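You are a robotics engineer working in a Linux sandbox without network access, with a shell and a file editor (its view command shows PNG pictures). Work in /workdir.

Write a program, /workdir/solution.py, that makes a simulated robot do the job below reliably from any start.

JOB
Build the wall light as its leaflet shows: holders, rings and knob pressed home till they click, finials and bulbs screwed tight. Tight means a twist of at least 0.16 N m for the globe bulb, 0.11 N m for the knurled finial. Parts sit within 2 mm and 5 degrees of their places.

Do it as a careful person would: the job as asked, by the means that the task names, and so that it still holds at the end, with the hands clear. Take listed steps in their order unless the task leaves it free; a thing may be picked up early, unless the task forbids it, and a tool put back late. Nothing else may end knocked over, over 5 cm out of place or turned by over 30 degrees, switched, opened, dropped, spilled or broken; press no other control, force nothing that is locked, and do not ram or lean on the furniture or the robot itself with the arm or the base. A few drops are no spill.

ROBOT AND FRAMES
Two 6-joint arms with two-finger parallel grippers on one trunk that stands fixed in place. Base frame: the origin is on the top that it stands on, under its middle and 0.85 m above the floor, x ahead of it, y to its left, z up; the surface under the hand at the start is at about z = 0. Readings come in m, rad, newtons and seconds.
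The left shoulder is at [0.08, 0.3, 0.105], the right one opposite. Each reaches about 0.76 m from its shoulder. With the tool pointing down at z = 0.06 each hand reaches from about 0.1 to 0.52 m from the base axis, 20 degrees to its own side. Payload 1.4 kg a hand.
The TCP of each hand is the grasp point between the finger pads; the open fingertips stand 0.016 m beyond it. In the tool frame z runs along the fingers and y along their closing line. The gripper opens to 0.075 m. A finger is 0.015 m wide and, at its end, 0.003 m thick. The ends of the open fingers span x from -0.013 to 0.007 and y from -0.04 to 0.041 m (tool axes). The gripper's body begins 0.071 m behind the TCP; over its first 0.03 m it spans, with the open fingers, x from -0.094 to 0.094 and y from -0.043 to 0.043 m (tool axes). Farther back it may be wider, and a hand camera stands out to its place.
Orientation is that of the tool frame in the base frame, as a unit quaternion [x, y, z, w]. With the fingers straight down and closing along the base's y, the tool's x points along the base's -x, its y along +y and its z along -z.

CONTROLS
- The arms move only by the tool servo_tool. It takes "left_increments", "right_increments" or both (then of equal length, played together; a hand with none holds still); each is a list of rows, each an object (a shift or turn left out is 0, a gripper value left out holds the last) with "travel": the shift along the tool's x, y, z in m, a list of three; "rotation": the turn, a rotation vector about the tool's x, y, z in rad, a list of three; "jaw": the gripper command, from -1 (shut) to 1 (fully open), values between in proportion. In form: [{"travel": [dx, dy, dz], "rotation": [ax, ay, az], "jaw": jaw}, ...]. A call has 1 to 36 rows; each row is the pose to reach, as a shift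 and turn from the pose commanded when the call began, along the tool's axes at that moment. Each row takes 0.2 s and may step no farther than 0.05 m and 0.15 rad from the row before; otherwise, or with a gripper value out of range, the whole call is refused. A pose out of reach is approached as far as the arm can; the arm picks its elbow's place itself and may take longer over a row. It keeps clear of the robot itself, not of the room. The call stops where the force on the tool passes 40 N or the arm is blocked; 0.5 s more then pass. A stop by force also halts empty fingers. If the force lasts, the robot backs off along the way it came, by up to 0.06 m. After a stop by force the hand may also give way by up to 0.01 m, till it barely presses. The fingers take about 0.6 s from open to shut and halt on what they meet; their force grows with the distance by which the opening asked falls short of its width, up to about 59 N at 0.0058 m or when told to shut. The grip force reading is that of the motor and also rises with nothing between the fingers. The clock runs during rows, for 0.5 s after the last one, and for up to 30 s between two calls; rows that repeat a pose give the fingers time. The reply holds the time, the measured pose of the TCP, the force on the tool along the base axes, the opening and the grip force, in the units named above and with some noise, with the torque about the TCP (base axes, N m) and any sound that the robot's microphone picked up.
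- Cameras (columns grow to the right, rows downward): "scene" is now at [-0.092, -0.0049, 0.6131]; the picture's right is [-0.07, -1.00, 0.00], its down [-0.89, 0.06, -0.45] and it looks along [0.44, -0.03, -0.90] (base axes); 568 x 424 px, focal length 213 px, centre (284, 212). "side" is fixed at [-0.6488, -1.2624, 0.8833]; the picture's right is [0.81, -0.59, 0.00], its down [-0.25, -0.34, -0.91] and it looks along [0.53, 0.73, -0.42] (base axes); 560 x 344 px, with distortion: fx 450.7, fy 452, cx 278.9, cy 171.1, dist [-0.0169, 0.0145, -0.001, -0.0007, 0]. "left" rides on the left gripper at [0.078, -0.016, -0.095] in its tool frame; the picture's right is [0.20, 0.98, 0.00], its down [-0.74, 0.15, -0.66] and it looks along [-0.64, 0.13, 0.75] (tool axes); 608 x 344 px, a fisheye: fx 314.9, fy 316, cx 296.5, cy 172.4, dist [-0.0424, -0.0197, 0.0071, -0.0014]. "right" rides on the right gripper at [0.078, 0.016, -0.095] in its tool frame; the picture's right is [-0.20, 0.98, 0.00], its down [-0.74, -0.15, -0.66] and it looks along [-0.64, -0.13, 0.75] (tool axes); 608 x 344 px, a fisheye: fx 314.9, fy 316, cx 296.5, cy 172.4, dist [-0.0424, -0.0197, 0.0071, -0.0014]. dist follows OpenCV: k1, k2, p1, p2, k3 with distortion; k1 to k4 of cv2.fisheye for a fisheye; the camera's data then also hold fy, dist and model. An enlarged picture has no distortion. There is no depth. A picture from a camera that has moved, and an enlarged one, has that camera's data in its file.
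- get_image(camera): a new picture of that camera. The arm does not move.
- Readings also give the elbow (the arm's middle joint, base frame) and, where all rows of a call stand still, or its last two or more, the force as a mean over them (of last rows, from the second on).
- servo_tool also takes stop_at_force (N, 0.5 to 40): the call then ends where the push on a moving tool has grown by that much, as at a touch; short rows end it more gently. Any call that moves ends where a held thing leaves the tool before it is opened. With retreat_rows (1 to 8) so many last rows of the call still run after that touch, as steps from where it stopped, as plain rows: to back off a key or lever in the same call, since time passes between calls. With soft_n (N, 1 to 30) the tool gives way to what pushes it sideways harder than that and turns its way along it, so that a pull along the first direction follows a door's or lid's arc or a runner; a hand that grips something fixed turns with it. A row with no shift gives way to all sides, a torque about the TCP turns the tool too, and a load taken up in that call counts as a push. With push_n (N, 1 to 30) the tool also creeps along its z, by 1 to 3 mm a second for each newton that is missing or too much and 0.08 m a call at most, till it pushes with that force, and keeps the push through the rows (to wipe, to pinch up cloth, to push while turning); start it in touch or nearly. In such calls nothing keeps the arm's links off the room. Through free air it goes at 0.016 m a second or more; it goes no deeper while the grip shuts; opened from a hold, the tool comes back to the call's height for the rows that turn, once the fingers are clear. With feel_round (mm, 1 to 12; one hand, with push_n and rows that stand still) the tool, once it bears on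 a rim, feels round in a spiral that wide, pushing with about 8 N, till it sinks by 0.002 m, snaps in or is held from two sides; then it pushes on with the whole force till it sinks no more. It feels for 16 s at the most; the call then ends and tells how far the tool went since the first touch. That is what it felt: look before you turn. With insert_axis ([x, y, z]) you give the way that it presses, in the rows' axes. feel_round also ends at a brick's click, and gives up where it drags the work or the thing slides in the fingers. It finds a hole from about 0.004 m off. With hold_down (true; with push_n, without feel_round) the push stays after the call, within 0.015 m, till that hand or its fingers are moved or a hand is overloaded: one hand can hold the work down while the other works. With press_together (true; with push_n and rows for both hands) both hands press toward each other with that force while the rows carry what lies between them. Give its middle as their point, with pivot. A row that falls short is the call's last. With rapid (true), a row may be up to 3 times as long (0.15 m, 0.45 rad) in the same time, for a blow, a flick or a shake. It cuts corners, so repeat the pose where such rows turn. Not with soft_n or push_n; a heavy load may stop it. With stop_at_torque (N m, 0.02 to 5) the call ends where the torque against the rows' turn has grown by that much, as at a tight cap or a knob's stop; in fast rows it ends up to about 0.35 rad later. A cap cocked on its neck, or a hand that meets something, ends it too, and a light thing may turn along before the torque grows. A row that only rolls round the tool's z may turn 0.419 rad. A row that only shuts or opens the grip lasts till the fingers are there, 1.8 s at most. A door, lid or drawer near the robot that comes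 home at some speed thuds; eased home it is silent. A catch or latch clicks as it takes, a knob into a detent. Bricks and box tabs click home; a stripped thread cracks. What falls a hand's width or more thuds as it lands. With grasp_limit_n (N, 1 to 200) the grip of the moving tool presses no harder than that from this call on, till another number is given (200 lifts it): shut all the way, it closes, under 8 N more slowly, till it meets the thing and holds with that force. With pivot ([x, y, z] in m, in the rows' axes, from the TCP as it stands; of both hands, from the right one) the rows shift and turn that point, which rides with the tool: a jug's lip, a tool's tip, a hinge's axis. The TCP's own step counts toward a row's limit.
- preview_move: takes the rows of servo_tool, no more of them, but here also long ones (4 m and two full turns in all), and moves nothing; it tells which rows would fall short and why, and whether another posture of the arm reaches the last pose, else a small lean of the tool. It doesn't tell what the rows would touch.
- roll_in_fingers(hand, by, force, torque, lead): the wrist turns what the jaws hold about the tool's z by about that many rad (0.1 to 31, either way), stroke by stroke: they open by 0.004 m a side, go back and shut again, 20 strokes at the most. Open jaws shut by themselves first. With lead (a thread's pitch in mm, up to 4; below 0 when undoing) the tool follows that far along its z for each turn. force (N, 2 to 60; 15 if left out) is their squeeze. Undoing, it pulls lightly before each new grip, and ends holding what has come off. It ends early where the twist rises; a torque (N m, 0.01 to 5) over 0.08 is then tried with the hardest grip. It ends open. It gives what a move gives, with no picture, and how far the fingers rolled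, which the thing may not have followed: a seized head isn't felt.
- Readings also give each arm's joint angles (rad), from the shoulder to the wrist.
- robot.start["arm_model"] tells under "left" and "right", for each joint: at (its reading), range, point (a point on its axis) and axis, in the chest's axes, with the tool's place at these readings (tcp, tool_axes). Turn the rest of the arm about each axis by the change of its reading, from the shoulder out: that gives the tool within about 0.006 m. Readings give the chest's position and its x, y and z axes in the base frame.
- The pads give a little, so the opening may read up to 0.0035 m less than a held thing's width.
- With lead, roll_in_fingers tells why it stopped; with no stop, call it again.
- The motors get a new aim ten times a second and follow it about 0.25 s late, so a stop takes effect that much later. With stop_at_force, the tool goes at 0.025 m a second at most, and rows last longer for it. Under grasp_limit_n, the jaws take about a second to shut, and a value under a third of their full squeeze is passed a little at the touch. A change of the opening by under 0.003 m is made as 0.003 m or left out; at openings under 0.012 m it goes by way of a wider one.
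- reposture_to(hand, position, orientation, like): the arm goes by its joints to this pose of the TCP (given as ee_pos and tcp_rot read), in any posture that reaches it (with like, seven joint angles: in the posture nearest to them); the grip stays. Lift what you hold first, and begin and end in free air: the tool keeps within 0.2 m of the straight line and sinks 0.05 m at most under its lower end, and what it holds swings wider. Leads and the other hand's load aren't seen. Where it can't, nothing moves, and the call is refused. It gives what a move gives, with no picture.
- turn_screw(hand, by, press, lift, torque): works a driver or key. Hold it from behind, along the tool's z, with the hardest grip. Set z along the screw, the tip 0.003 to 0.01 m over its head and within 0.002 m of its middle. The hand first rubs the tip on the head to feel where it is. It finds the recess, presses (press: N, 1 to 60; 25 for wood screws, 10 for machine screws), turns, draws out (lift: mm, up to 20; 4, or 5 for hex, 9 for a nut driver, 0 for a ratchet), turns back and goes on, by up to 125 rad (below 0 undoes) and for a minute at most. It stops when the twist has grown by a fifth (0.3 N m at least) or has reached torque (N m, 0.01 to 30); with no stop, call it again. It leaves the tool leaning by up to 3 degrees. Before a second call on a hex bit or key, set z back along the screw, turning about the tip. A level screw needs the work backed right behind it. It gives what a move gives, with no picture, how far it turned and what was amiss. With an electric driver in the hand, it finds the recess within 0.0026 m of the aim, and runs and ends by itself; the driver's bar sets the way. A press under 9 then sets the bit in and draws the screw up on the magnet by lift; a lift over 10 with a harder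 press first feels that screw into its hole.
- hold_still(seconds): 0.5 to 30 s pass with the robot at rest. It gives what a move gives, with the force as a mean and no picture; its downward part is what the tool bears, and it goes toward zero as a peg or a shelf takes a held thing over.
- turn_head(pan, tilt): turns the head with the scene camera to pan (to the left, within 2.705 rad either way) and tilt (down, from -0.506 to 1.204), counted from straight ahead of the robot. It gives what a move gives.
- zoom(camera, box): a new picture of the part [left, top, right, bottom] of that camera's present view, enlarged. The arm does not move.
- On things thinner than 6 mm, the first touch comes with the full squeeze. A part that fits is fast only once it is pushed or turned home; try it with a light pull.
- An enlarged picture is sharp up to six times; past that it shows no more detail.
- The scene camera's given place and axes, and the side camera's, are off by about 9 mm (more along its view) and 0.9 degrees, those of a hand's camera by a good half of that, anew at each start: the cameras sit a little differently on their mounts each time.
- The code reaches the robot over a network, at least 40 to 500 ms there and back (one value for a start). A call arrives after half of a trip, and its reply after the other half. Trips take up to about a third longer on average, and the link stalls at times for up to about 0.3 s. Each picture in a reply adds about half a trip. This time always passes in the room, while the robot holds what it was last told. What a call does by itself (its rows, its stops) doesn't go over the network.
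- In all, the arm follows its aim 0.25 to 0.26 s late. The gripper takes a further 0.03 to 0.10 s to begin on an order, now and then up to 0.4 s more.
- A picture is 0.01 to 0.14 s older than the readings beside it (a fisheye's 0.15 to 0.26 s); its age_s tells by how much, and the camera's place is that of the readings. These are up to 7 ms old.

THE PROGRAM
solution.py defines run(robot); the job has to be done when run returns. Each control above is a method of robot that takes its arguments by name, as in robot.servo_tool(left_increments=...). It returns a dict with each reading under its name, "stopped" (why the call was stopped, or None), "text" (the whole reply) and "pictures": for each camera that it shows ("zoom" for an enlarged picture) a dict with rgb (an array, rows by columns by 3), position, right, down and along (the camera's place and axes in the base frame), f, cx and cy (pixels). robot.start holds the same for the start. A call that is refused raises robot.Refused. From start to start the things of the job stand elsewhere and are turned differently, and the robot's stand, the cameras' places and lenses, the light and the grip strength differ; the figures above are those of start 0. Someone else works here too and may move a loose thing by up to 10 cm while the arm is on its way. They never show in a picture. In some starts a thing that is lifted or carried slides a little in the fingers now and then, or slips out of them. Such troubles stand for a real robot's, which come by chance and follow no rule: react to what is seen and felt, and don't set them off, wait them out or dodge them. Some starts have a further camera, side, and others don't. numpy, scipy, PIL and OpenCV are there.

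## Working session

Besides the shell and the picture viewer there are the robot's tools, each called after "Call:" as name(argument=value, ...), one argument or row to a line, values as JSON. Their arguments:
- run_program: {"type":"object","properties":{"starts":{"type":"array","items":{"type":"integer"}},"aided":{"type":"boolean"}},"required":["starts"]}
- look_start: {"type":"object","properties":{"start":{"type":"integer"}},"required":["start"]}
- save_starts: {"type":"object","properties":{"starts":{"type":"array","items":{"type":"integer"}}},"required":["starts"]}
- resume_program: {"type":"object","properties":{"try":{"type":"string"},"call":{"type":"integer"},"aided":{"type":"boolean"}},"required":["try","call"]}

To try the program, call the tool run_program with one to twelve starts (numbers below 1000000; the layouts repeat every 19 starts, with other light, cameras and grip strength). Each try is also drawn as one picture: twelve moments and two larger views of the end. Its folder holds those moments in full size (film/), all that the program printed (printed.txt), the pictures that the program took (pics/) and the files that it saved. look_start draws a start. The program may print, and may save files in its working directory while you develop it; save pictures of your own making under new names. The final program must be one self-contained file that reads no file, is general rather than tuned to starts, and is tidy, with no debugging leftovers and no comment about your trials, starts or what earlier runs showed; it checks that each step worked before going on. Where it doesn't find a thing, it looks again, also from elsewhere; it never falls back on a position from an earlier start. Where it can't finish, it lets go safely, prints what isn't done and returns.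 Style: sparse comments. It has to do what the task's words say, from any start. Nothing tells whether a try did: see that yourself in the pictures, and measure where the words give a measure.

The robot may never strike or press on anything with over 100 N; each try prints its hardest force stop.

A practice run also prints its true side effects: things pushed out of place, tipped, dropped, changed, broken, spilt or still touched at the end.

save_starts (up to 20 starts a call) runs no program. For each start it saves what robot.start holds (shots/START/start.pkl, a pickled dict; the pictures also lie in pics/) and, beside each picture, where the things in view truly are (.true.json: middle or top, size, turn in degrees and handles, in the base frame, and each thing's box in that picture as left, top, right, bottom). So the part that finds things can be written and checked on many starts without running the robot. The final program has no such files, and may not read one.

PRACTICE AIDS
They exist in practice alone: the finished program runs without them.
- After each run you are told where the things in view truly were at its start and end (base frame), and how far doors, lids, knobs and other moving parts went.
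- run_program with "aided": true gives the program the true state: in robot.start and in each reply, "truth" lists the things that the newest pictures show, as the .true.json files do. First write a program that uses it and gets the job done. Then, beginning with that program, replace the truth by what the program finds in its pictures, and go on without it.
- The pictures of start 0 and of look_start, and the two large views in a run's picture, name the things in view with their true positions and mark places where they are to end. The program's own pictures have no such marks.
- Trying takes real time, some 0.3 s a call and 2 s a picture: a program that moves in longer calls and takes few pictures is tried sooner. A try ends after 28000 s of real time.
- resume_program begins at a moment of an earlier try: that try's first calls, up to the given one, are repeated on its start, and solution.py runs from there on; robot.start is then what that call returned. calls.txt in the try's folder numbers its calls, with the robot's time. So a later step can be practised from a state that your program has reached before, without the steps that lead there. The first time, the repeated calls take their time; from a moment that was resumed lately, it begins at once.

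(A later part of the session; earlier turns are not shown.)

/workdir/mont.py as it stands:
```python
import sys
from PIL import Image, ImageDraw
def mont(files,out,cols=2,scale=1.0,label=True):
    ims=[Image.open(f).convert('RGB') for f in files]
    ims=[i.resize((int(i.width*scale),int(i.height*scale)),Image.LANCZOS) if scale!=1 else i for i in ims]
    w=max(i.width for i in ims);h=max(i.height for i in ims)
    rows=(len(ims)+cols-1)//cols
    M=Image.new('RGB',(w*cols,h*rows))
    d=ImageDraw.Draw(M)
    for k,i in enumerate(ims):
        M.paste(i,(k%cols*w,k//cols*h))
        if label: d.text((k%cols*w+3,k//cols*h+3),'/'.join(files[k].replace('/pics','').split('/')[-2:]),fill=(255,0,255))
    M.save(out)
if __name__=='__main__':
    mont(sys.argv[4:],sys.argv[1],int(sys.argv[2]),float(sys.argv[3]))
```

View /workdir/tmp/a.png

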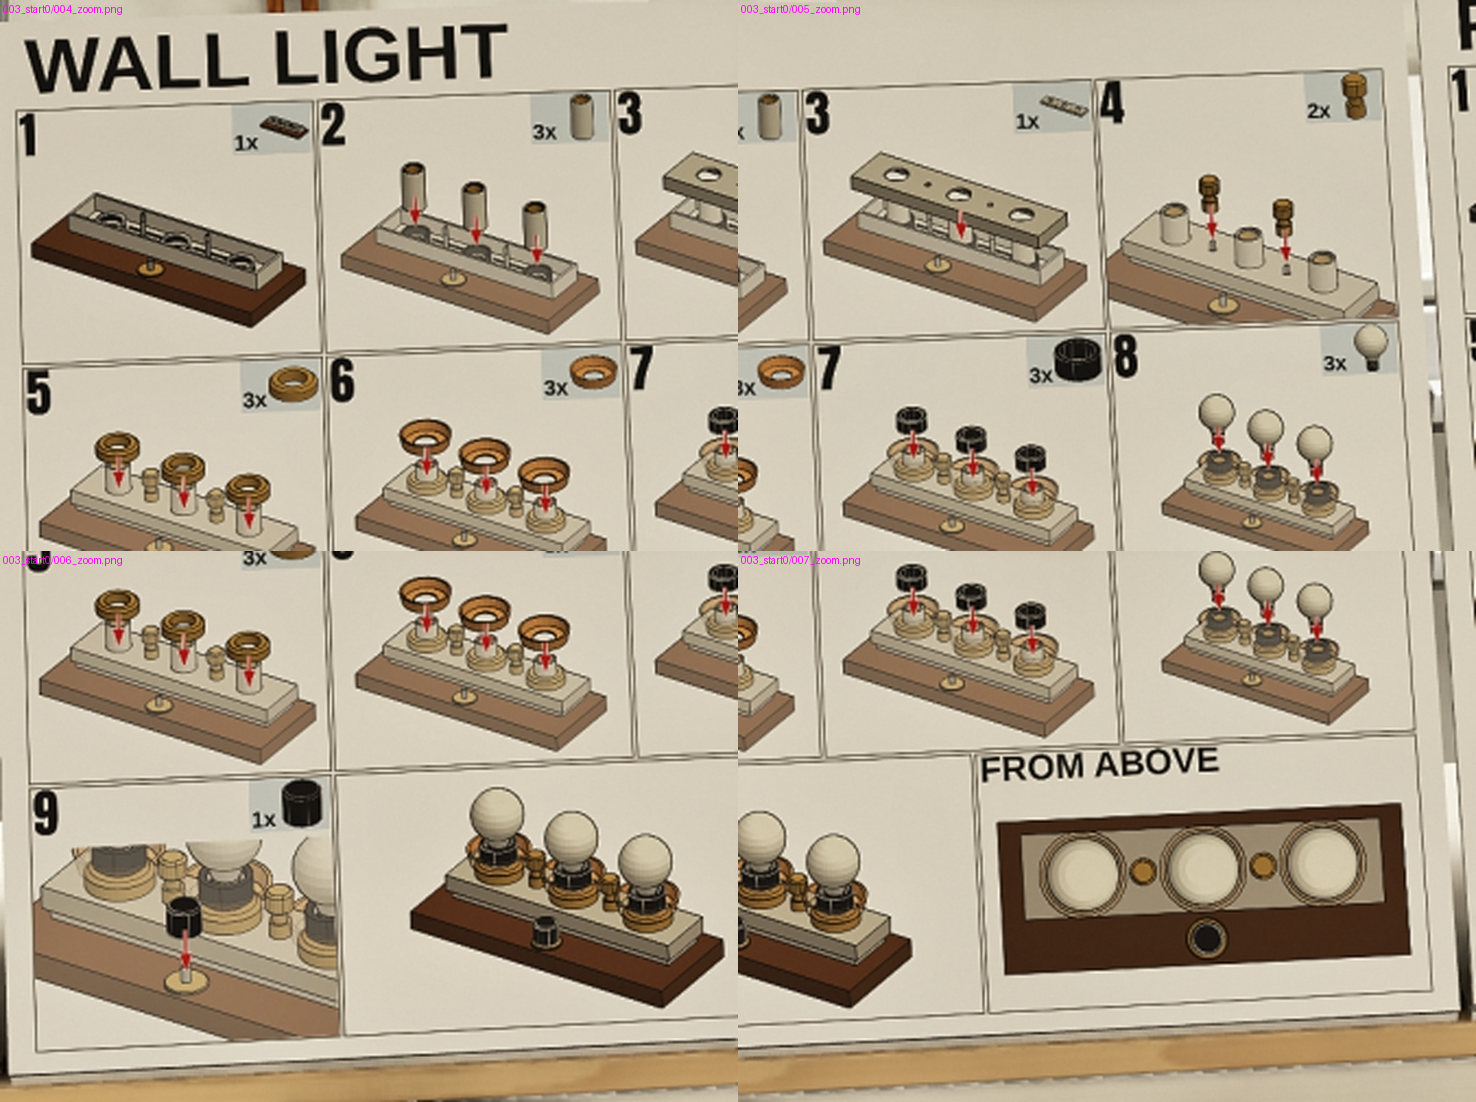

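View /workdir/tmp/b.png

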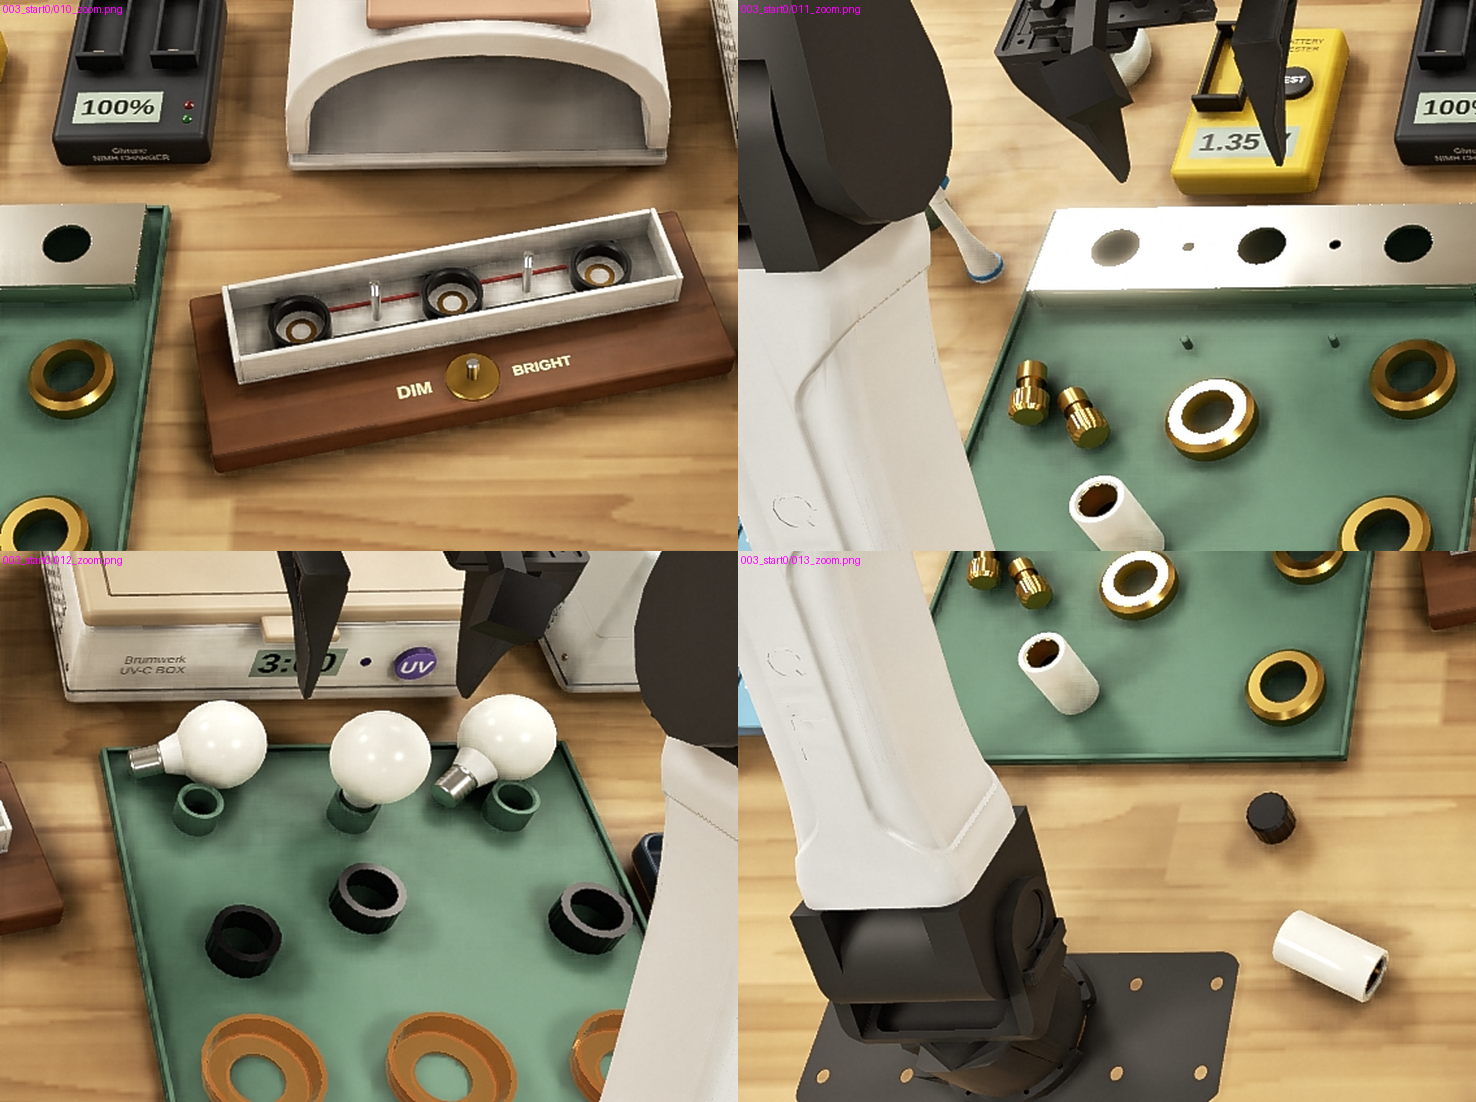

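```bash
cd /workdir; cat > show.py <<'E'
import json,glob,sys
for s in range(19):
    th={}
    for f in glob.glob(f'shots/{s}/pics/*.true.json'):
        for t in json.load(open(f))['things']:
            th[(t['name'],tuple(t['centre']))]=t
    print('--',s,[f.split('_')[-1][:-4] for f in glob.glob(f'shots/{s}/pics/*.png')])
    by={}
    for (n,c),t in sorted(th.items()):
        by.setdefault(n,[]).append('(%d,%d,%d y%d t%d)'%(c[0]*1000,c[1]*1000,c[2]*1000,t['yaw'],t['tilt']))
    print('; '.join(n.split()[-1]+' '+''.join(v) for n,v in by.items()))
E
python3 show.py; python3 - <<'E'
import json,glob
S=set()
for f in glob.glob('/workdir/shots/*/pics/*.true.json'):
    for t in json.load(open(f))['things']: S.add((t['name'],tuple(t['size']),tuple(t.keys())))
for s in sorted(S): print(s)
E
```

```text
-- 0 ['scene', 'left', 'right', 'side']
shade (238,-400,12 y-90 t0)(238,-312,12 y-90 t0)(238,-224,12 y-90 t0); plate (408,290,13 y-90 t0); bulb (396,-308,42 y-90 t0)(428,-226,24 y28 t71); holder (90,153,13 y66 t90)(158,361,13 y125 t90)(235,318,31 y-90 t0); backboard (351,-2,27 y-78 t0); rosette (236,198,11 y-114 t0)(305,297,11 y105 t0)(328,198,11 y145 t0); ring (312,-231,13 y-163 t0)(323,-409,13 y26 t0)(337,-300,13 y-175 t0)
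-- 1 ['scene', 'left', 'right', 'side']
shade (238,-100,12 y-90 t0)(238,-12,12 y-90 t0)(238,76,12 y-90 t0); plate (408,590,13 y-90 t0); bulb (418,-12,30 y14 t94)(421,88,25 y95 t74); holder (60,608,13 y-165 t90)(136,461,13 y-38 t90)(175,675,12 y-175 t90); backboard (291,291,27 y20 t0); rosette (293,651,11 y57 t0)(305,505,11 y-90 t0)(305,583,11 y-90 t0); ring (304,69,13 y-25 t0)(313,-106,13 y127 t0)(318,-4,13 y-90 t0)
-- 2 ['scene', 'left', 'right', 'side']
shade (235,-298,12 y-90 t0)(235,-210,12 y-90 t0)(235,-122,12 y-90 t0); plate (408,390,13 y-90 t0); bulb (424,-232,24 y0 t71)(429,-147,25 y-22 t72); holder (133,402,12 y-39 t90)(144,504,13 y-127 t90)(228,416,18 y-167 t90); backboard (273,103,27 y-51 t0); rosette (289,380,11 y10 t0)(305,305,11 y-90 t0)(305,461,11 y-90 t0); ring (300,-260,13 y-143 t0)(300,-174,13 y8 t0)(327,-98,13 y94 t0)
-- 3 ['scene', 'left', 'right', 'side']
shade (238,-100,12 y-90 t0)(238,-12,12 y-90 t0)(238,76,12 y-90 t0); plate (408,590,13 y-90 t0); bulb (396,-8,42 y-90 t0)(397,102,30 y79 t91); holder (105,454,12 y166 t90)(118,500,12 y39 t90)(234,490,17 y-49 t90); backboard (278,305,27 y25 t0); rosette (238,616,11 y-106 t0)(305,583,11 y-90 t0)(305,661,11 y-90 t0); ring (318,76,13 y-90 t0)(329,-28,13 y74 t0)(340,27,13 y88 t0)
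-- 4 ['scene', 'left', 'right', 'side']
shade (238,-100,12 y-90 t0)(238,-12,12 y-90 t0)(238,76,12 y-90 t0); plate (408,590,13 y-90 t0); bulb (354,49,24 y160 t71)(365,111,24 y-166 t70); holder (95,599,13 y-38 t90)(114,481,13 y-175 t90)(180,448,13 y-75 t90); backboard (294,285,27 y158 t0); rosette (305,505,11 y-90 t0)(305,583,11 y-90 t0)(305,661,11 y-90 t0); ring (309,-93,13 y-135 t0)(318,76,13 y-90 t0)(324,10,13 y-96 t0)
-- 5 ['scene', 'left', 'right', 'side']
shade (238,-200,12 y-90 t0)(238,-112,12 y-90 t0)(238,-24,12 y-90 t0); plate (408,490,13 y-90 t0); bulb (396,-108,42 y-90 t0)(396,-24,42 y-90 t0); holder (88,527,13 y-116 t90)(128,390,13 y-80 t90)(149,496,13 y176 t90); backboard (344,200,27 y-97 t0); rosette (273,575,11 y-16 t0)(305,405,11 y-90 t0)(305,483,11 y-90 t0); ring (318,-184,13 y-90 t0)(318,-24,13 y-90 t0)(333,-79,13 y8 t0)
-- 6 ['scene', 'left', 'right', 'side']
shade (238,-100,12 y-90 t0)(238,-12,12 y-90 t0)(238,76,12 y-90 t0); plate (408,590,13 y-90 t0); bulb (395,100,30 y-44 t91)(421,23,24 y92 t71); holder (96,481,13 y56 t90)(139,641,13 y-126 t90)(155,712,13 y-87 t90); backboard (289,291,27 y8 t0); rosette (305,505,11 y-90 t0)(305,583,11 y-90 t0)(305,661,11 y-90 t0); ring (318,-84,13 y-90 t0)(332,-31,13 y104 t0)(332,25,13 y109 t0)
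-- 7 ['scene', 'left', 'right', 'side']
shade (236,-88,12 y-92 t0)(239,0,12 y-92 t0)(241,88,12 y-92 t0); plate (408,590,13 y-90 t0); bulb (397,-1,42 y-92 t0)(429,74,24 y22 t71); holder (118,468,13 y164 t90)(125,602,13 y94 t90)(225,549,18 y52 t90); backboard (309,286,27 y-147 t0); rosette (278,485,11 y-133 t0)(305,583,11 y-90 t0)(338,660,11 y176 t0); ring (316,-75,13 y-92 t0)(319,5,13 y-92 t0)(321,85,13 y-92 t0)
-- 8 ['scene', 'left', 'right', 'side']
shade (238,-100,12 y-90 t0)(238,-12,12 y-90 t0)(238,76,12 y-90 t0); plate (408,590,13 y-90 t0); bulb (396,-8,42 y-90 t0)(396,76,42 y-90 t0); holder (59,606,13 y114 t90)(88,456,13 y165 t90)(225,542,18 y-171 t90); backboard (266,301,27 y123 t0); rosette (272,660,11 y154 t0)(305,505,11 y-90 t0)(305,583,11 y-90 t0); ring (318,-84,13 y-90 t0)(318,76,13 y-90 t0)(329,-32,13 y-6 t0)
-- 9 ['scene', 'left', 'right', 'side']
shade (238,-200,12 y-90 t0)(238,-112,12 y-90 t0)(238,-24,12 y-90 t0); plate (408,490,13 y-90 t0); bulb (396,-108,42 y-90 t0)(452,115,20 y-104 t70); holder (82,476,13 y117 t90)(143,552,13 y112 t90)(218,498,17 y-11 t90); backboard (309,199,27 y12 t0); rosette (296,480,11 y35 t0)(305,405,11 y-90 t0)(305,561,11 y-90 t0); ring (302,0,13 y112 t0)(318,-184,13 y-90 t0)(331,-126,13 y44 t0)
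-- 10 ['scene', 'left', 'right', 'side']
shade (238,-100,12 y-90 t0)(238,76,12 y-90 t0)(257,-11,12 y93 t0); plate (408,590,13 y-90 t0); bulb (396,-8,42 y-90 t0)(440,107,23 y63 t65); holder (124,533,13 y-54 t90)(148,458,13 y-126 t90)(177,632,13 y89 t90); backboard (319,288,27 y-92 t0); rosette (305,505,11 y-90 t0)(305,583,11 y-90 t0)(323,679,11 y16 t0); ring (318,-84,13 y-90 t0)(318,-4,13 y-90 t0)(325,66,13 y-43 t0)
-- 11 ['scene', 'left', 'right', 'side']
shade (238,-200,12 y-90 t0)(238,-24,12 y-90 t0)(243,-125,12 y-5 t0); plate (408,490,13 y-90 t0); bulb (377,-2,28 y-86 t87)(396,-108,42 y-90 t0); holder (77,599,13 y-41 t90)(106,531,13 y-166 t90)(235,518,31 y-90 t0); backboard (283,189,27 y37 t0); rosette (305,405,11 y-90 t0)(305,483,11 y-90 t0)(305,561,11 y-90 t0); ring (311,-118,13 y96 t0)(318,-184,13 y-90 t0)(318,-24,13 y-90 t0)
-- 12 ['scene', 'left', 'right', 'side']
shade (238,-100,12 y-90 t0)(238,-12,12 y-90 t0)(238,76,12 y-90 t0); plate (408,590,13 y-90 t0); bulb (356,83,25 y146 t73)(423,-17,27 y77 t83); holder (73,531,13 y-28 t90)(174,561,12 y163 t90)(242,635,17 y57 t90); backboard (292,292,27 y54 t0); rosette (259,684,11 y-149 t0)(295,593,11 y-65 t0)(305,505,11 y-90 t0); ring (306,18,13 y9 t0)(316,77,13 y-88 t0)(323,-70,13 y147 t0)
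-- 13 ['scene', 'left', 'right', 'side']
shade (238,-200,12 y-90 t0)(238,-112,12 y-90 t0)(238,-24,12 y-90 t0); plate (408,490,13 y-90 t0); bulb (396,-24,42 y-90 t0)(426,-112,24 y61 t71); holder (96,455,12 y166 t90)(137,550,13 y-144 t90)(230,573,18 y-51 t90); backboard (274,208,27 y159 t0); rosette (235,475,11 y-160 t0)(305,405,11 y-90 t0)(305,483,11 y-90 t0); ring (308,-91,13 y-10 t0)(310,-32,13 y-31 t0)(318,-184,13 y-90 t0)
-- 14 ['scene', 'left', 'right', 'side']
shade (245,-84,12 y-87 t0)(249,-172,12 y-87 t0)(253,-5,12 y10 t0); plate (408,490,13 y-90 t0); bulb (403,-73,42 y-87 t0)(412,37,24 y121 t71); holder (138,474,13 y100 t90)(147,547,13 y12 t90)(150,392,13 y-55 t90); backboard (309,187,27 y149 t0); rosette (292,408,11 y-168 t0)(305,561,11 y-90 t0)(317,486,11 y-63 t0); ring (317,-84,13 y-14 t0)(318,-157,13 y-135 t0)(321,7,13 y-87 t0)
-- 15 ['scene', 'left', 'right', 'side']
shade (241,-156,12 y-88 t0)(245,-244,12 y-88 t0)(249,-332,12 y-88 t0); plate (408,340,13 y-90 t0); bulb (399,-149,42 y-88 t0)(403,-233,42 y-88 t0); holder (113,482,12 y-27 t90)(178,205,13 y-78 t90)(235,308,31 y-90 t0); backboard (310,53,27 y-8 t0); rosette (241,380,11 y59 t0)(280,249,11 y179 t0)(322,346,11 y104 t0); ring (330,-134,13 y32 t0)(345,-322,13 y137 t0)(345,-201,13 y-90 t0)
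-- 16 ['scene', 'left', 'right', 'side']
shade (238,-100,12 y-90 t0)(238,-12,12 y-90 t0)(238,76,12 y-90 t0); plate (408,590,13 y-90 t0); bulb (396,76,42 y-90 t0)(434,-35,24 y-95 t69); holder (85,642,13 y18 t90)(103,478,13 y-54 t90)(135,550,13 y-156 t90); backboard (348,301,27 y-89 t0); rosette (304,486,11 y-48 t0)(305,583,11 y-90 t0)(321,688,11 y-47 t0); ring (317,100,13 y-45 t0)(331,-56,13 y39 t0)(336,11,13 y-12 t0)
-- 17 ['scene', 'left', 'right', 'side']
shade (238,-300,12 y-90 t0)(238,-212,12 y-90 t0)(238,-124,12 y-90 t0); plate (408,390,13 y-90 t0); bulb (396,-124,42 y-90 t0)(437,-221,24 y3 t67); holder (78,516,13 y8 t90)(82,436,12 y152 t90)(138,283,12 y-18 t90); backboard (308,86,27 y-60 t0); rosette (240,431,11 y117 t0)(326,290,11 y142 t0)(332,443,11 y-4 t0); ring (301,-190,13 y167 t0)(312,-309,13 y23 t0)(326,-133,13 y71 t0)
-- 18 ['scene', 'left', 'right', 'side']
shade (237,-76,12 y-92 t0)(240,12,12 y-92 t0)(243,100,12 y-92 t0); plate (408,590,13 y-90 t0); bulb (398,11,42 y-92 t0)(401,95,42 y-92 t0); holder (69,669,13 y110 t90)(99,530,13 y52 t90)(166,593,13 y-95 t90); backboard (286,313,27 y-156 t0); rosette (305,505,11 y-90 t0)(305,583,11 y-90 t0)(305,661,11 y-90 t0); ring (306,-46,13 y-156 t0)(320,122,13 y-80 t0)(336,39,13 y116 t0)
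('amber shade', (0.058, 0.058, 0.014), ('name', 'centre', 'size', 'yaw', 'tilt', 'foot_top_z'))
('amber shade', (0.058, 0.058, 0.014), ('name', 'centre', 'size', 'yaw', 'tilt', 'foot_top_z', 'box'))
('cover plate', (0.24, 0.056, 0.016), ('name', 'centre', 'size', 'yaw', 'tilt', 'foot_top_z'))
('cover plate', (0.24, 0.056, 0.016), ('name', 'centre', 'size', 'yaw', 'tilt', 'foot_top_z', 'box'))
('globe bulb', (0.048, 0.048, 0.074), ('name', 'centre', 'size', 'yaw', 'tilt', 'foot_top_z'))
('globe bulb', (0.048, 0.048, 0.074), ('name', 'centre', 'size', 'yaw', 'tilt', 'foot_top_z', 'box'))
('lamp holder', (0.025, 0.025, 0.051), ('name', 'centre', 'size', 'yaw', 'tilt', 'foot_top_z'))
('lamp holder', (0.025, 0.025, 0.051), ('name', 'centre', 'size', 'yaw', 'tilt', 'foot_top_z', 'box'))
('light backboard', (0.27, 0.1, 0.053), ('name', 'centre', 'size', 'yaw', 'tilt', 'foot_top_z'))
('light backboard', (0.27, 0.1, 0.053), ('name', 'centre', 'size', 'yaw', 'tilt', 'foot_top_z', 'box'))
('rosette', (0.044, 0.044, 0.012), ('name', 'centre', 'size', 'yaw', 'tilt', 'foot_top_z'))
('rosette', (0.044, 0.044, 0.012), ('name', 'centre', 'size', 'yaw', 'tilt', 'foot_top_z', 'box'))
('shade ring', (0.034, 0.034, 0.016), ('name', 'centre', 'size', 'yaw', 'tilt', 'foot_top_z'))
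('shade ring', (0.034, 0.034, 0.016), ('name', 'centre', 'size', 'yaw', 'tilt', 'foot_top_z', 'box'))
```

```bash
cd /workdir; python3 - <<'E'
import pickle
from PIL import Image, ImageDraw
ims=[]
for s in range(19):
    st=pickle.load(open(f'shots/{s}/start.pkl','rb'))
    im=Image.fromarray(st['pictures']['scene']['rgb']).crop((90,90,480,310)).resize((585,330),Image.LANCZOS)
    ImageDraw.Draw(im).text((3,3),str(s),fill=(255,0,255))
    ims.append(im)
    p=st['pictures']['scene']
    print(s,st['head pan, tilt'],p['position'],p['f'],st['left_ee_pos'],st['right_ee_pos'],st['chest position'],st['pictures']['left']['f'])
for k,sub in enumerate((ims[:9],ims[9:])):
    M=Image.new('RGB',(585*3,330*((len(sub)+2)//3)))
    for i,im in enumerate(sub): M.paste(im,(i%3*585,i//3*330))
    M.save(f'tmp/all{k}.png')
E
```

```text
0 [-0.072, 1.11] [-0.092  -0.0049  0.6131] 213.0 [0.3978, 0.2938, 0.1137] [0.3984, -0.2951, 0.1187] [0.0001, 0.0001, 0.1051] 314.9
1 [0.464, 0.925] [-0.0868  0.0366  0.627 ] 247.3 [0.3956, 0.2955, 0.1127] [0.3957, -0.2949, 0.1191] [-0.0002, -0.0001, 0.1051] 314.9
2 [0.192, 1.117] [-0.0937  0.0129  0.6126] 260.5 [0.394, 0.2949, 0.1152] [0.396, -0.2953, 0.1183] [0.0001, -0.0, 0.1052] 314.9
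3 [0.482, 0.969] [-0.0901  0.0365  0.6235] 262.5 [0.3972, 0.2947, 0.112] [0.3968, -0.2951, 0.1185] [-0.0001, -0.0001, 0.1051] 314.9
4 [0.511, 1.056] [-0.0969  0.0355  0.6168] 220.3 [0.3977, 0.2951, 0.1154] [0.395, -0.2948, 0.1198] [0.0001, -0.0001, 0.1049] 314.9
5 [0.379, 0.922] [-0.0838  0.0304  0.6272] 282.4 [0.3958, 0.2944, 0.1121] [0.3962, -0.2953, 0.1188] [-0.0001, -0.0001, 0.1047] 314.9
6 [0.468, 0.932] [-0.0874  0.0366  0.6264] 256.7 [0.3983, 0.2952, 0.1107] [0.3966, -0.2951, 0.1188] [-0.0001, 0.0, 0.1051] 314.9
7 [0.494, 0.967] [-0.0906  0.0374  0.6235] 241.7 [0.3958, 0.2941, 0.1124] [0.3981, -0.2948, 0.1186] [-0.0001, 0.0001, 0.1051] 314.9
8 [0.548, 0.958] [-0.0921  0.0414  0.6242] 266.1 [0.3963, 0.2949, 0.1121] [0.3964, -0.2949, 0.1188] [-0.0001, -0.0002, 0.1051] 314.9
9 [0.428, 1.072] [-0.0952  0.0295  0.6157] 213.1 [0.2152, 0.5141, 0.1241] [0.3989, -0.2961, 0.1263] [-0.0001, 0.0001, 0.105] 314.9
10 [0.506, 0.958] [-0.0904  0.0387  0.6243] 254.8 [0.3966, 0.2949, 0.1119] [0.3969, -0.2953, 0.1185] [0.0001, -0.0, 0.1049] 314.9
11 [0.358, 0.927] [-0.0834  0.0286  0.6268] 225.1 [0.3956, 0.2948, 0.1127] [0.3972, -0.2951, 0.1188] [-0.0, 0.0, 0.1052] 314.9
12 [0.38, 1.0] [-0.0889  0.0285  0.6211] 263.4 [0.3957, 0.2956, 0.1125] [0.3978, -0.2953, 0.1183] [-0.0001, 0.0002, 0.1049] 314.9
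13 [0.363, 0.937] [-0.0844  0.0287  0.6259] 282.4 [0.3948, 0.295, 0.1137] [0.3968, -0.2952, 0.1191] [0.0, 0.0001, 0.1049] 314.9
14 [0.394, 0.855] [-0.0757  0.0352  0.6269] 246.3 [0.3971, 0.2945, 0.1118] [0.3959, -0.2947, 0.1184] [0.0003, 0.0001, 0.1049] 314.9
15 [0.234, 1.145] [-0.0965  0.0151  0.6107] 275.4 [0.3969, 0.2942, 0.1125] [0.396, -0.2947, 0.1189] [-0.0, 0.0001, 0.1049] 314.9
16 [0.513, 0.913] [-0.088   0.0405  0.628 ] 259.5 [0.3932, 0.2945, 0.1132] [0.3971, -0.2951, 0.1188] [0.0, 0.0002, 0.1051] 314.9
17 [0.272, 1.105] [-0.094   0.0184  0.6134] 265.9 [0.3985, 0.2944, 0.1117] [0.3985, -0.2941, 0.1242] [-0.0001, -0.0001, 0.105] 314.9
18 [0.613, 1.068] [-0.1016  0.0412  0.616 ] 253.7 [0.3969, 0.2948, 0.1155] [0.3936, -0.295, 0.1222] [0.0001, -0.0001, 0.1051] 314.9
```

View /workdir/tmp/all0.png

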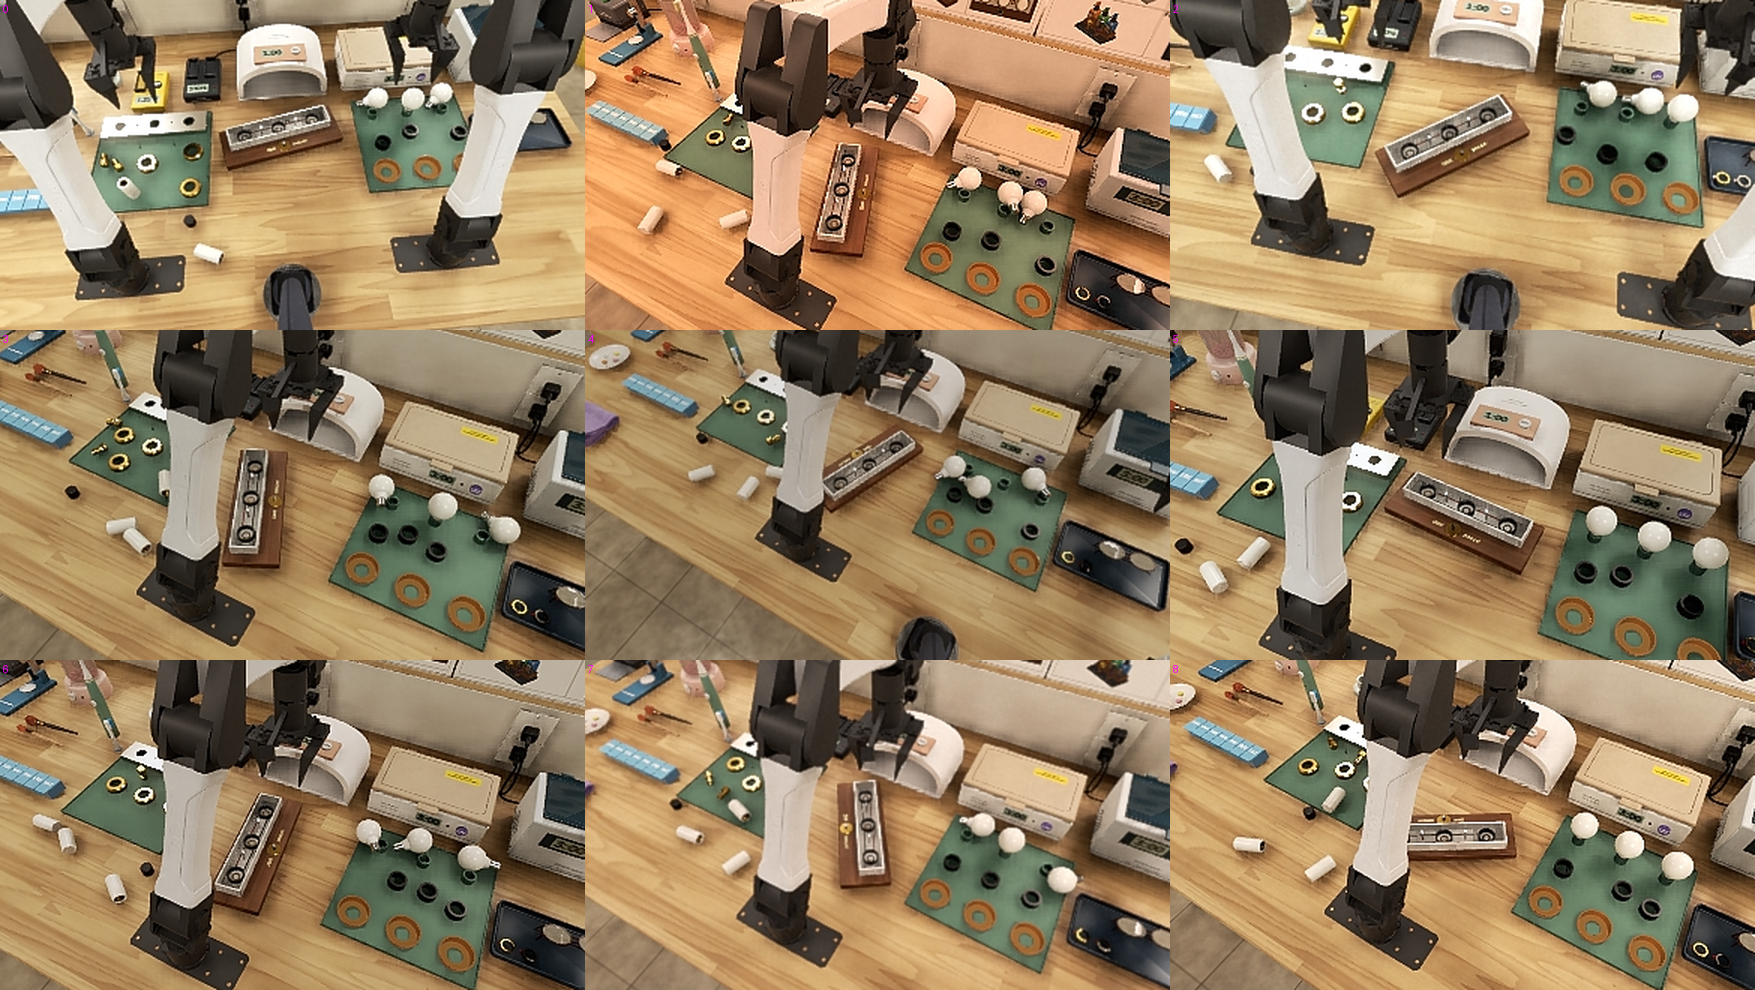

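View /workdir/tmp/all1.png

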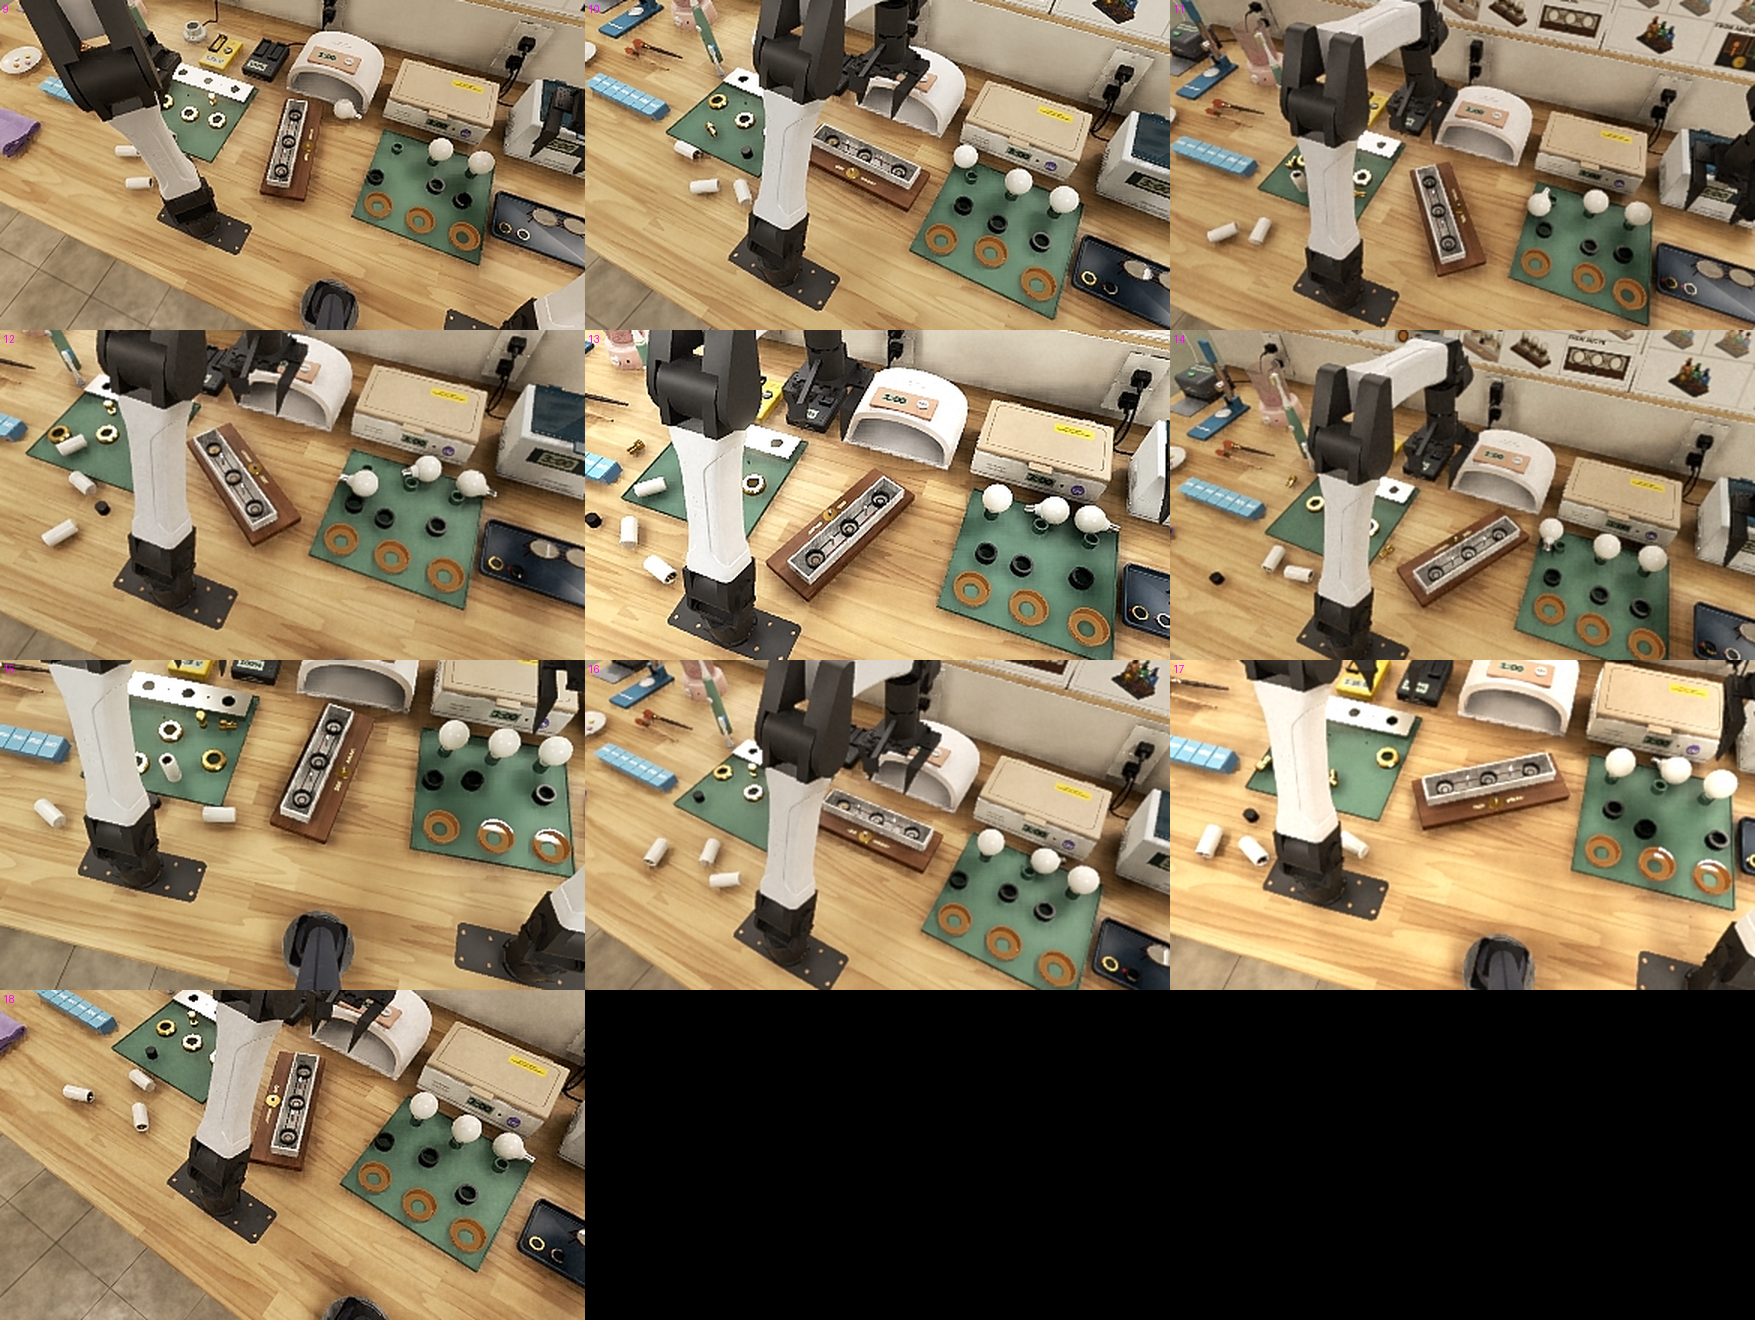

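```bash
cd /workdir
cat > solution.py <<'E'
import numpy as np, time, pickle
from scipy.spatial.transform import Rotation as Rot
def show(tag,r,t0):
    print(tag,'real %.1f'%(time.time()-t0),'t',r['time_s'],r['stopped'],r['left_ee_pos'],np.round(Rot.from_quat(r['left_tcp_rot']).as_euler('xyz',degrees=True),1),r['left_ft_force'],r['left_opening'],list(r.get('pictures',{})),type(r.get('pictures')))
def run(robot):
    print(type(robot),[a for a in dir(robot) if not a.startswith('_')])
    import os; print(os.getcwd(), os.cpu_count())
    t=time.time(); r=robot.servo_tool(left_increments=[{'travel':[0,0,0]}]*3); show('still',r,t); print(r['text'])
    t=time.time(); r=robot.servo_tool(left_increments=[{'travel':[0.02*i,0,0]} for i in range(1,6)]); show('x+.1',r,t)
    t=time.time(); r=robot.hold_still(seconds=1); show('hold',r,t)
    for k in range(6):
        t=time.time(); r=robot.servo_tool(left_increments=[{'travel':[0,0.001,0]}]); show('y+1mm',r,t)
    for k in range(6):
        t=time.time(); r=robot.servo_tool(left_increments=[{'travel':[0,-0.001,0]}]); show('y-1mm',r,t)
    t=time.time(); r=robot.preview_move(left_increments=[{'travel':[0,0,-0.3]}]); print(time.time()-t,r)
    t=time.time(); r=robot.reposture_to(hand='left',position=[0.33,0.05,0.14],orientation=[0,1,0,0]); show('repost',r,t); print(r['text'])
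    t=time.time(); r=robot.get_image(camera='left'); show('img',r,t); print([(x['name'],x['centre']) for x in r['truth']])
    t=time.time(); r=robot.zoom(camera='left',box=[200,50,400,163]); show('zoom',r,t);print({k:(v if k!='rgb' else v.shape) for k,v in r['pictures']['zoom'].items()})
    t=time.time(); r=robot.turn_head(pan=0.1,tilt=0.9); show('head',r,t)
    t=time.time(); r=robot.get_image(camera='scene'); show('img',r,t)
    t=time.time(); r=robot.zoom(camera='scene',box=[200,100,380,250]); show('zoom',r,t)
    t=time.time(); r=robot.zoom(camera='side',box=[230,90,330,190]); show('zoom',r,t);print({k:(v if k!='rgb' else v.shape) for k,v in r['pictures']['zoom'].items()})
    t=time.time(); r=robot.get_image(camera='right'); show('img',r,t)
E
```

```text
(no output)
```

Call:
run_program(
  starts=[0],
  aided=true,
)

```text
start 0: the program crashed; ended at 18 s after 18 calls; force stops 0; side effects: none; picture: runs/004_start0/film.png
truly, at the start (base frame, m): light backboard middle [0.351, -0.002, 0.027], turned -78.0 degrees; rosette middle [0.328, 0.198, 0.011], turned 145.0 degrees; amber shade middle [0.238, -0.224, 0.012], turned -90.0 degrees; rosette middle [0.305, 0.297, 0.011], turned 105.0 degrees; amber shade middle [0.238, -0.312, 0.012], turned -90.0 degrees; rosette middle [0.236, 0.198, 0.011], turned -114.0 degrees; amber shade middle [0.238, -0.4, 0.012], turned -90.0 degrees; cover plate middle [0.408, 0.29, 0.013], turned -90.0 degrees; lamp holder middle [0.09, 0.153, 0.013], turned 66.0 degrees; shade ring middle [0.312, -0.231, 0.013], turned -163.0 degrees; globe bulb middle [0.428, -0.226, 0.024], turned 28.0 degrees; lamp holder middle [0.158, 0.361, 0.013], turned 125.0 degrees; shade ring middle [0.337, -0.3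, 0.013], turned -175.0 degrees; globe bulb middle [0.396, -0.308, 0.042], turned -90.0 degrees; lamp holder middle [0.235, 0.318, 0.031], turned -90.0 degrees; shade ring middle [0.323, -0.409, 0.013], turned 26.0 degrees
truly, at the end (base frame, m): light backboard middle [0.351, -0.002, 0.027], turned -78.0 degrees; rosette middle [0.328, 0.198, 0.011], turned 145.0 degrees; amber shade middle [0.238, -0.224, 0.012], turned -90.0 degrees; rosette middle [0.305, 0.297, 0.011], turned 105.0 degrees; amber shade middle [0.238, -0.312, 0.012], turned -90.0 degrees; rosette middle [0.236, 0.198, 0.011], turned -114.0 degrees; amber shade middle [0.238, -0.4, 0.012], turned -90.0 degrees; cover plate middle [0.408, 0.29, 0.013], turned -90.0 degrees; lamp holder middle [0.09, 0.153, 0.013], turned 66.0 degrees; shade ring middle [0.312, -0.231, 0.013], turned -163.0 degrees; globe bulb middle [0.428, -0.226, 0.024], turned 28.0 degrees; lamp holder middle [0.158, 0.361, 0.013], turned 125.0 degrees; shade ring middle [0.337, -0.3, 0.013], turned -175.0 degrees; globe bulb middle [0.396, -0.308, 0.042], turned -90.0 degrees; lamp holder middle [0.235, 0.318, 0.031], turned -90.0 degrees; shade ring middle [0.323, -0.409, 0.013], turned 26.0 degrees
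8.0, 'tilt': 71, 'foot_top_z': [-0.019, 0.068]}, {'name': 'lamp holder', 'centre': [0.158, 0.361, 0.013], 'size': [0.025, 0.025, 0.051], 'yaw': 125.0, 'tilt': 90, 'foot_top_z': [0.0, 0.025]}, {'name': 'shade ring', 'centre': [0.337, -0.3, 0.013], 'size': [0.034, 0.034, 0.016], 'yaw': -175.0, 'tilt': 0, 'foot_top_z': [0.005, 0.021]}, {'name': 'globe bulb', 'centre': [0.396, -0.308, 0.042], 'size': [0.048, 0.048, 0.074], 'yaw': -90.0, 'tilt': 0, 'foot_top_z': [0.005, 0.079]}, {'name': 'lamp holder', 'centre': [0.235, 0.318, 0.031], 'size': [0.025, 0.025, 0.051], 'yaw': -90.0, 'tilt': 0, 'foot_top_z': [0.005, 0.056]}, {'name': 'shade ring', 'centre': [0.323, -0.409, 0.013], 'size': [0.034, 0.034, 0.016], 'yaw': 26.0, 'tilt': 0, 'foot_top_z': [0.005, 0.021]}], 'pictures': {}}
repost real 1.2 t 17.6 None [0.3291, 0.0493, 0.1427] [-179.1    0.3  179.8] [-6.0, 4.4, -4.5] 0.075 [] <class 'dict'>
time_s: 17.6
left_ee_pos: [0.3291, 0.0493, 0.1427]
left_tcp_rot: [0.002, 1.0, -0.008, 0.003]
left_ft_force: [-6.0, 4.4, -4.5]
left_ft_torque: [-0.06, -0.03, -0.09]
left_opening: 0.075
left_grip_force: 0.1
left_joint angles: [0.672, 0.517, 0.0, 1.1, 1.511, 1.562, 0.668]
left_elbow: [0.178, 0.206, 0.3352]
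right_ee_pos: [0.3983, -0.2953, 0.1186]
right_tcp_rot: [0.0, 1.0, 0.004, -0.013]
right_ft_force: [-1.2, 0.6, 1.0]
right_ft_torque: [-0.02, 0.02, -0.01]
right_opening: 0.075
right_grip_force: 0.0
right_joint angles: [0.009, 0.459, 0.0, 1.288, 1.421, 1.564, 0.01]
right_elbow: [0.1971, -0.2989, 0.3419]
chest position: [0.0001, 0.0001, 0.1051]
chest axes: [[1.0, -0.0001, 0.0], [0.0001, 1.0, 0.0], [0.0, 0.0, 1.0]]
head pan, tilt: [-0.072, 1.11]
Traceback (most recent call last):
  File "solution.py", line 17, in run
    t=time.time(); r=robot.get_image(camera='left'); show('img',r,t); print([(x['name'],x['centre']) for x in r['truth']])
                                                     ~~~~^^^^^^^^^^^
  File "solution.py", line 4, in show
    print(tag,'real %.1f'%(time.time()-t0),'t',r['time_s'],r['stopped'],r['left_ee_pos'],np.round(Rot.from_quat(r['left_tcp_rot']).as_euler('xyz',degrees=True),1),r['left_ft_force'],r['left_opening'],list(r.get('pictures',{})),type(r.get('pictures')))
                                               ~^^^^^^^^^^
KeyError: 'time_s'
```

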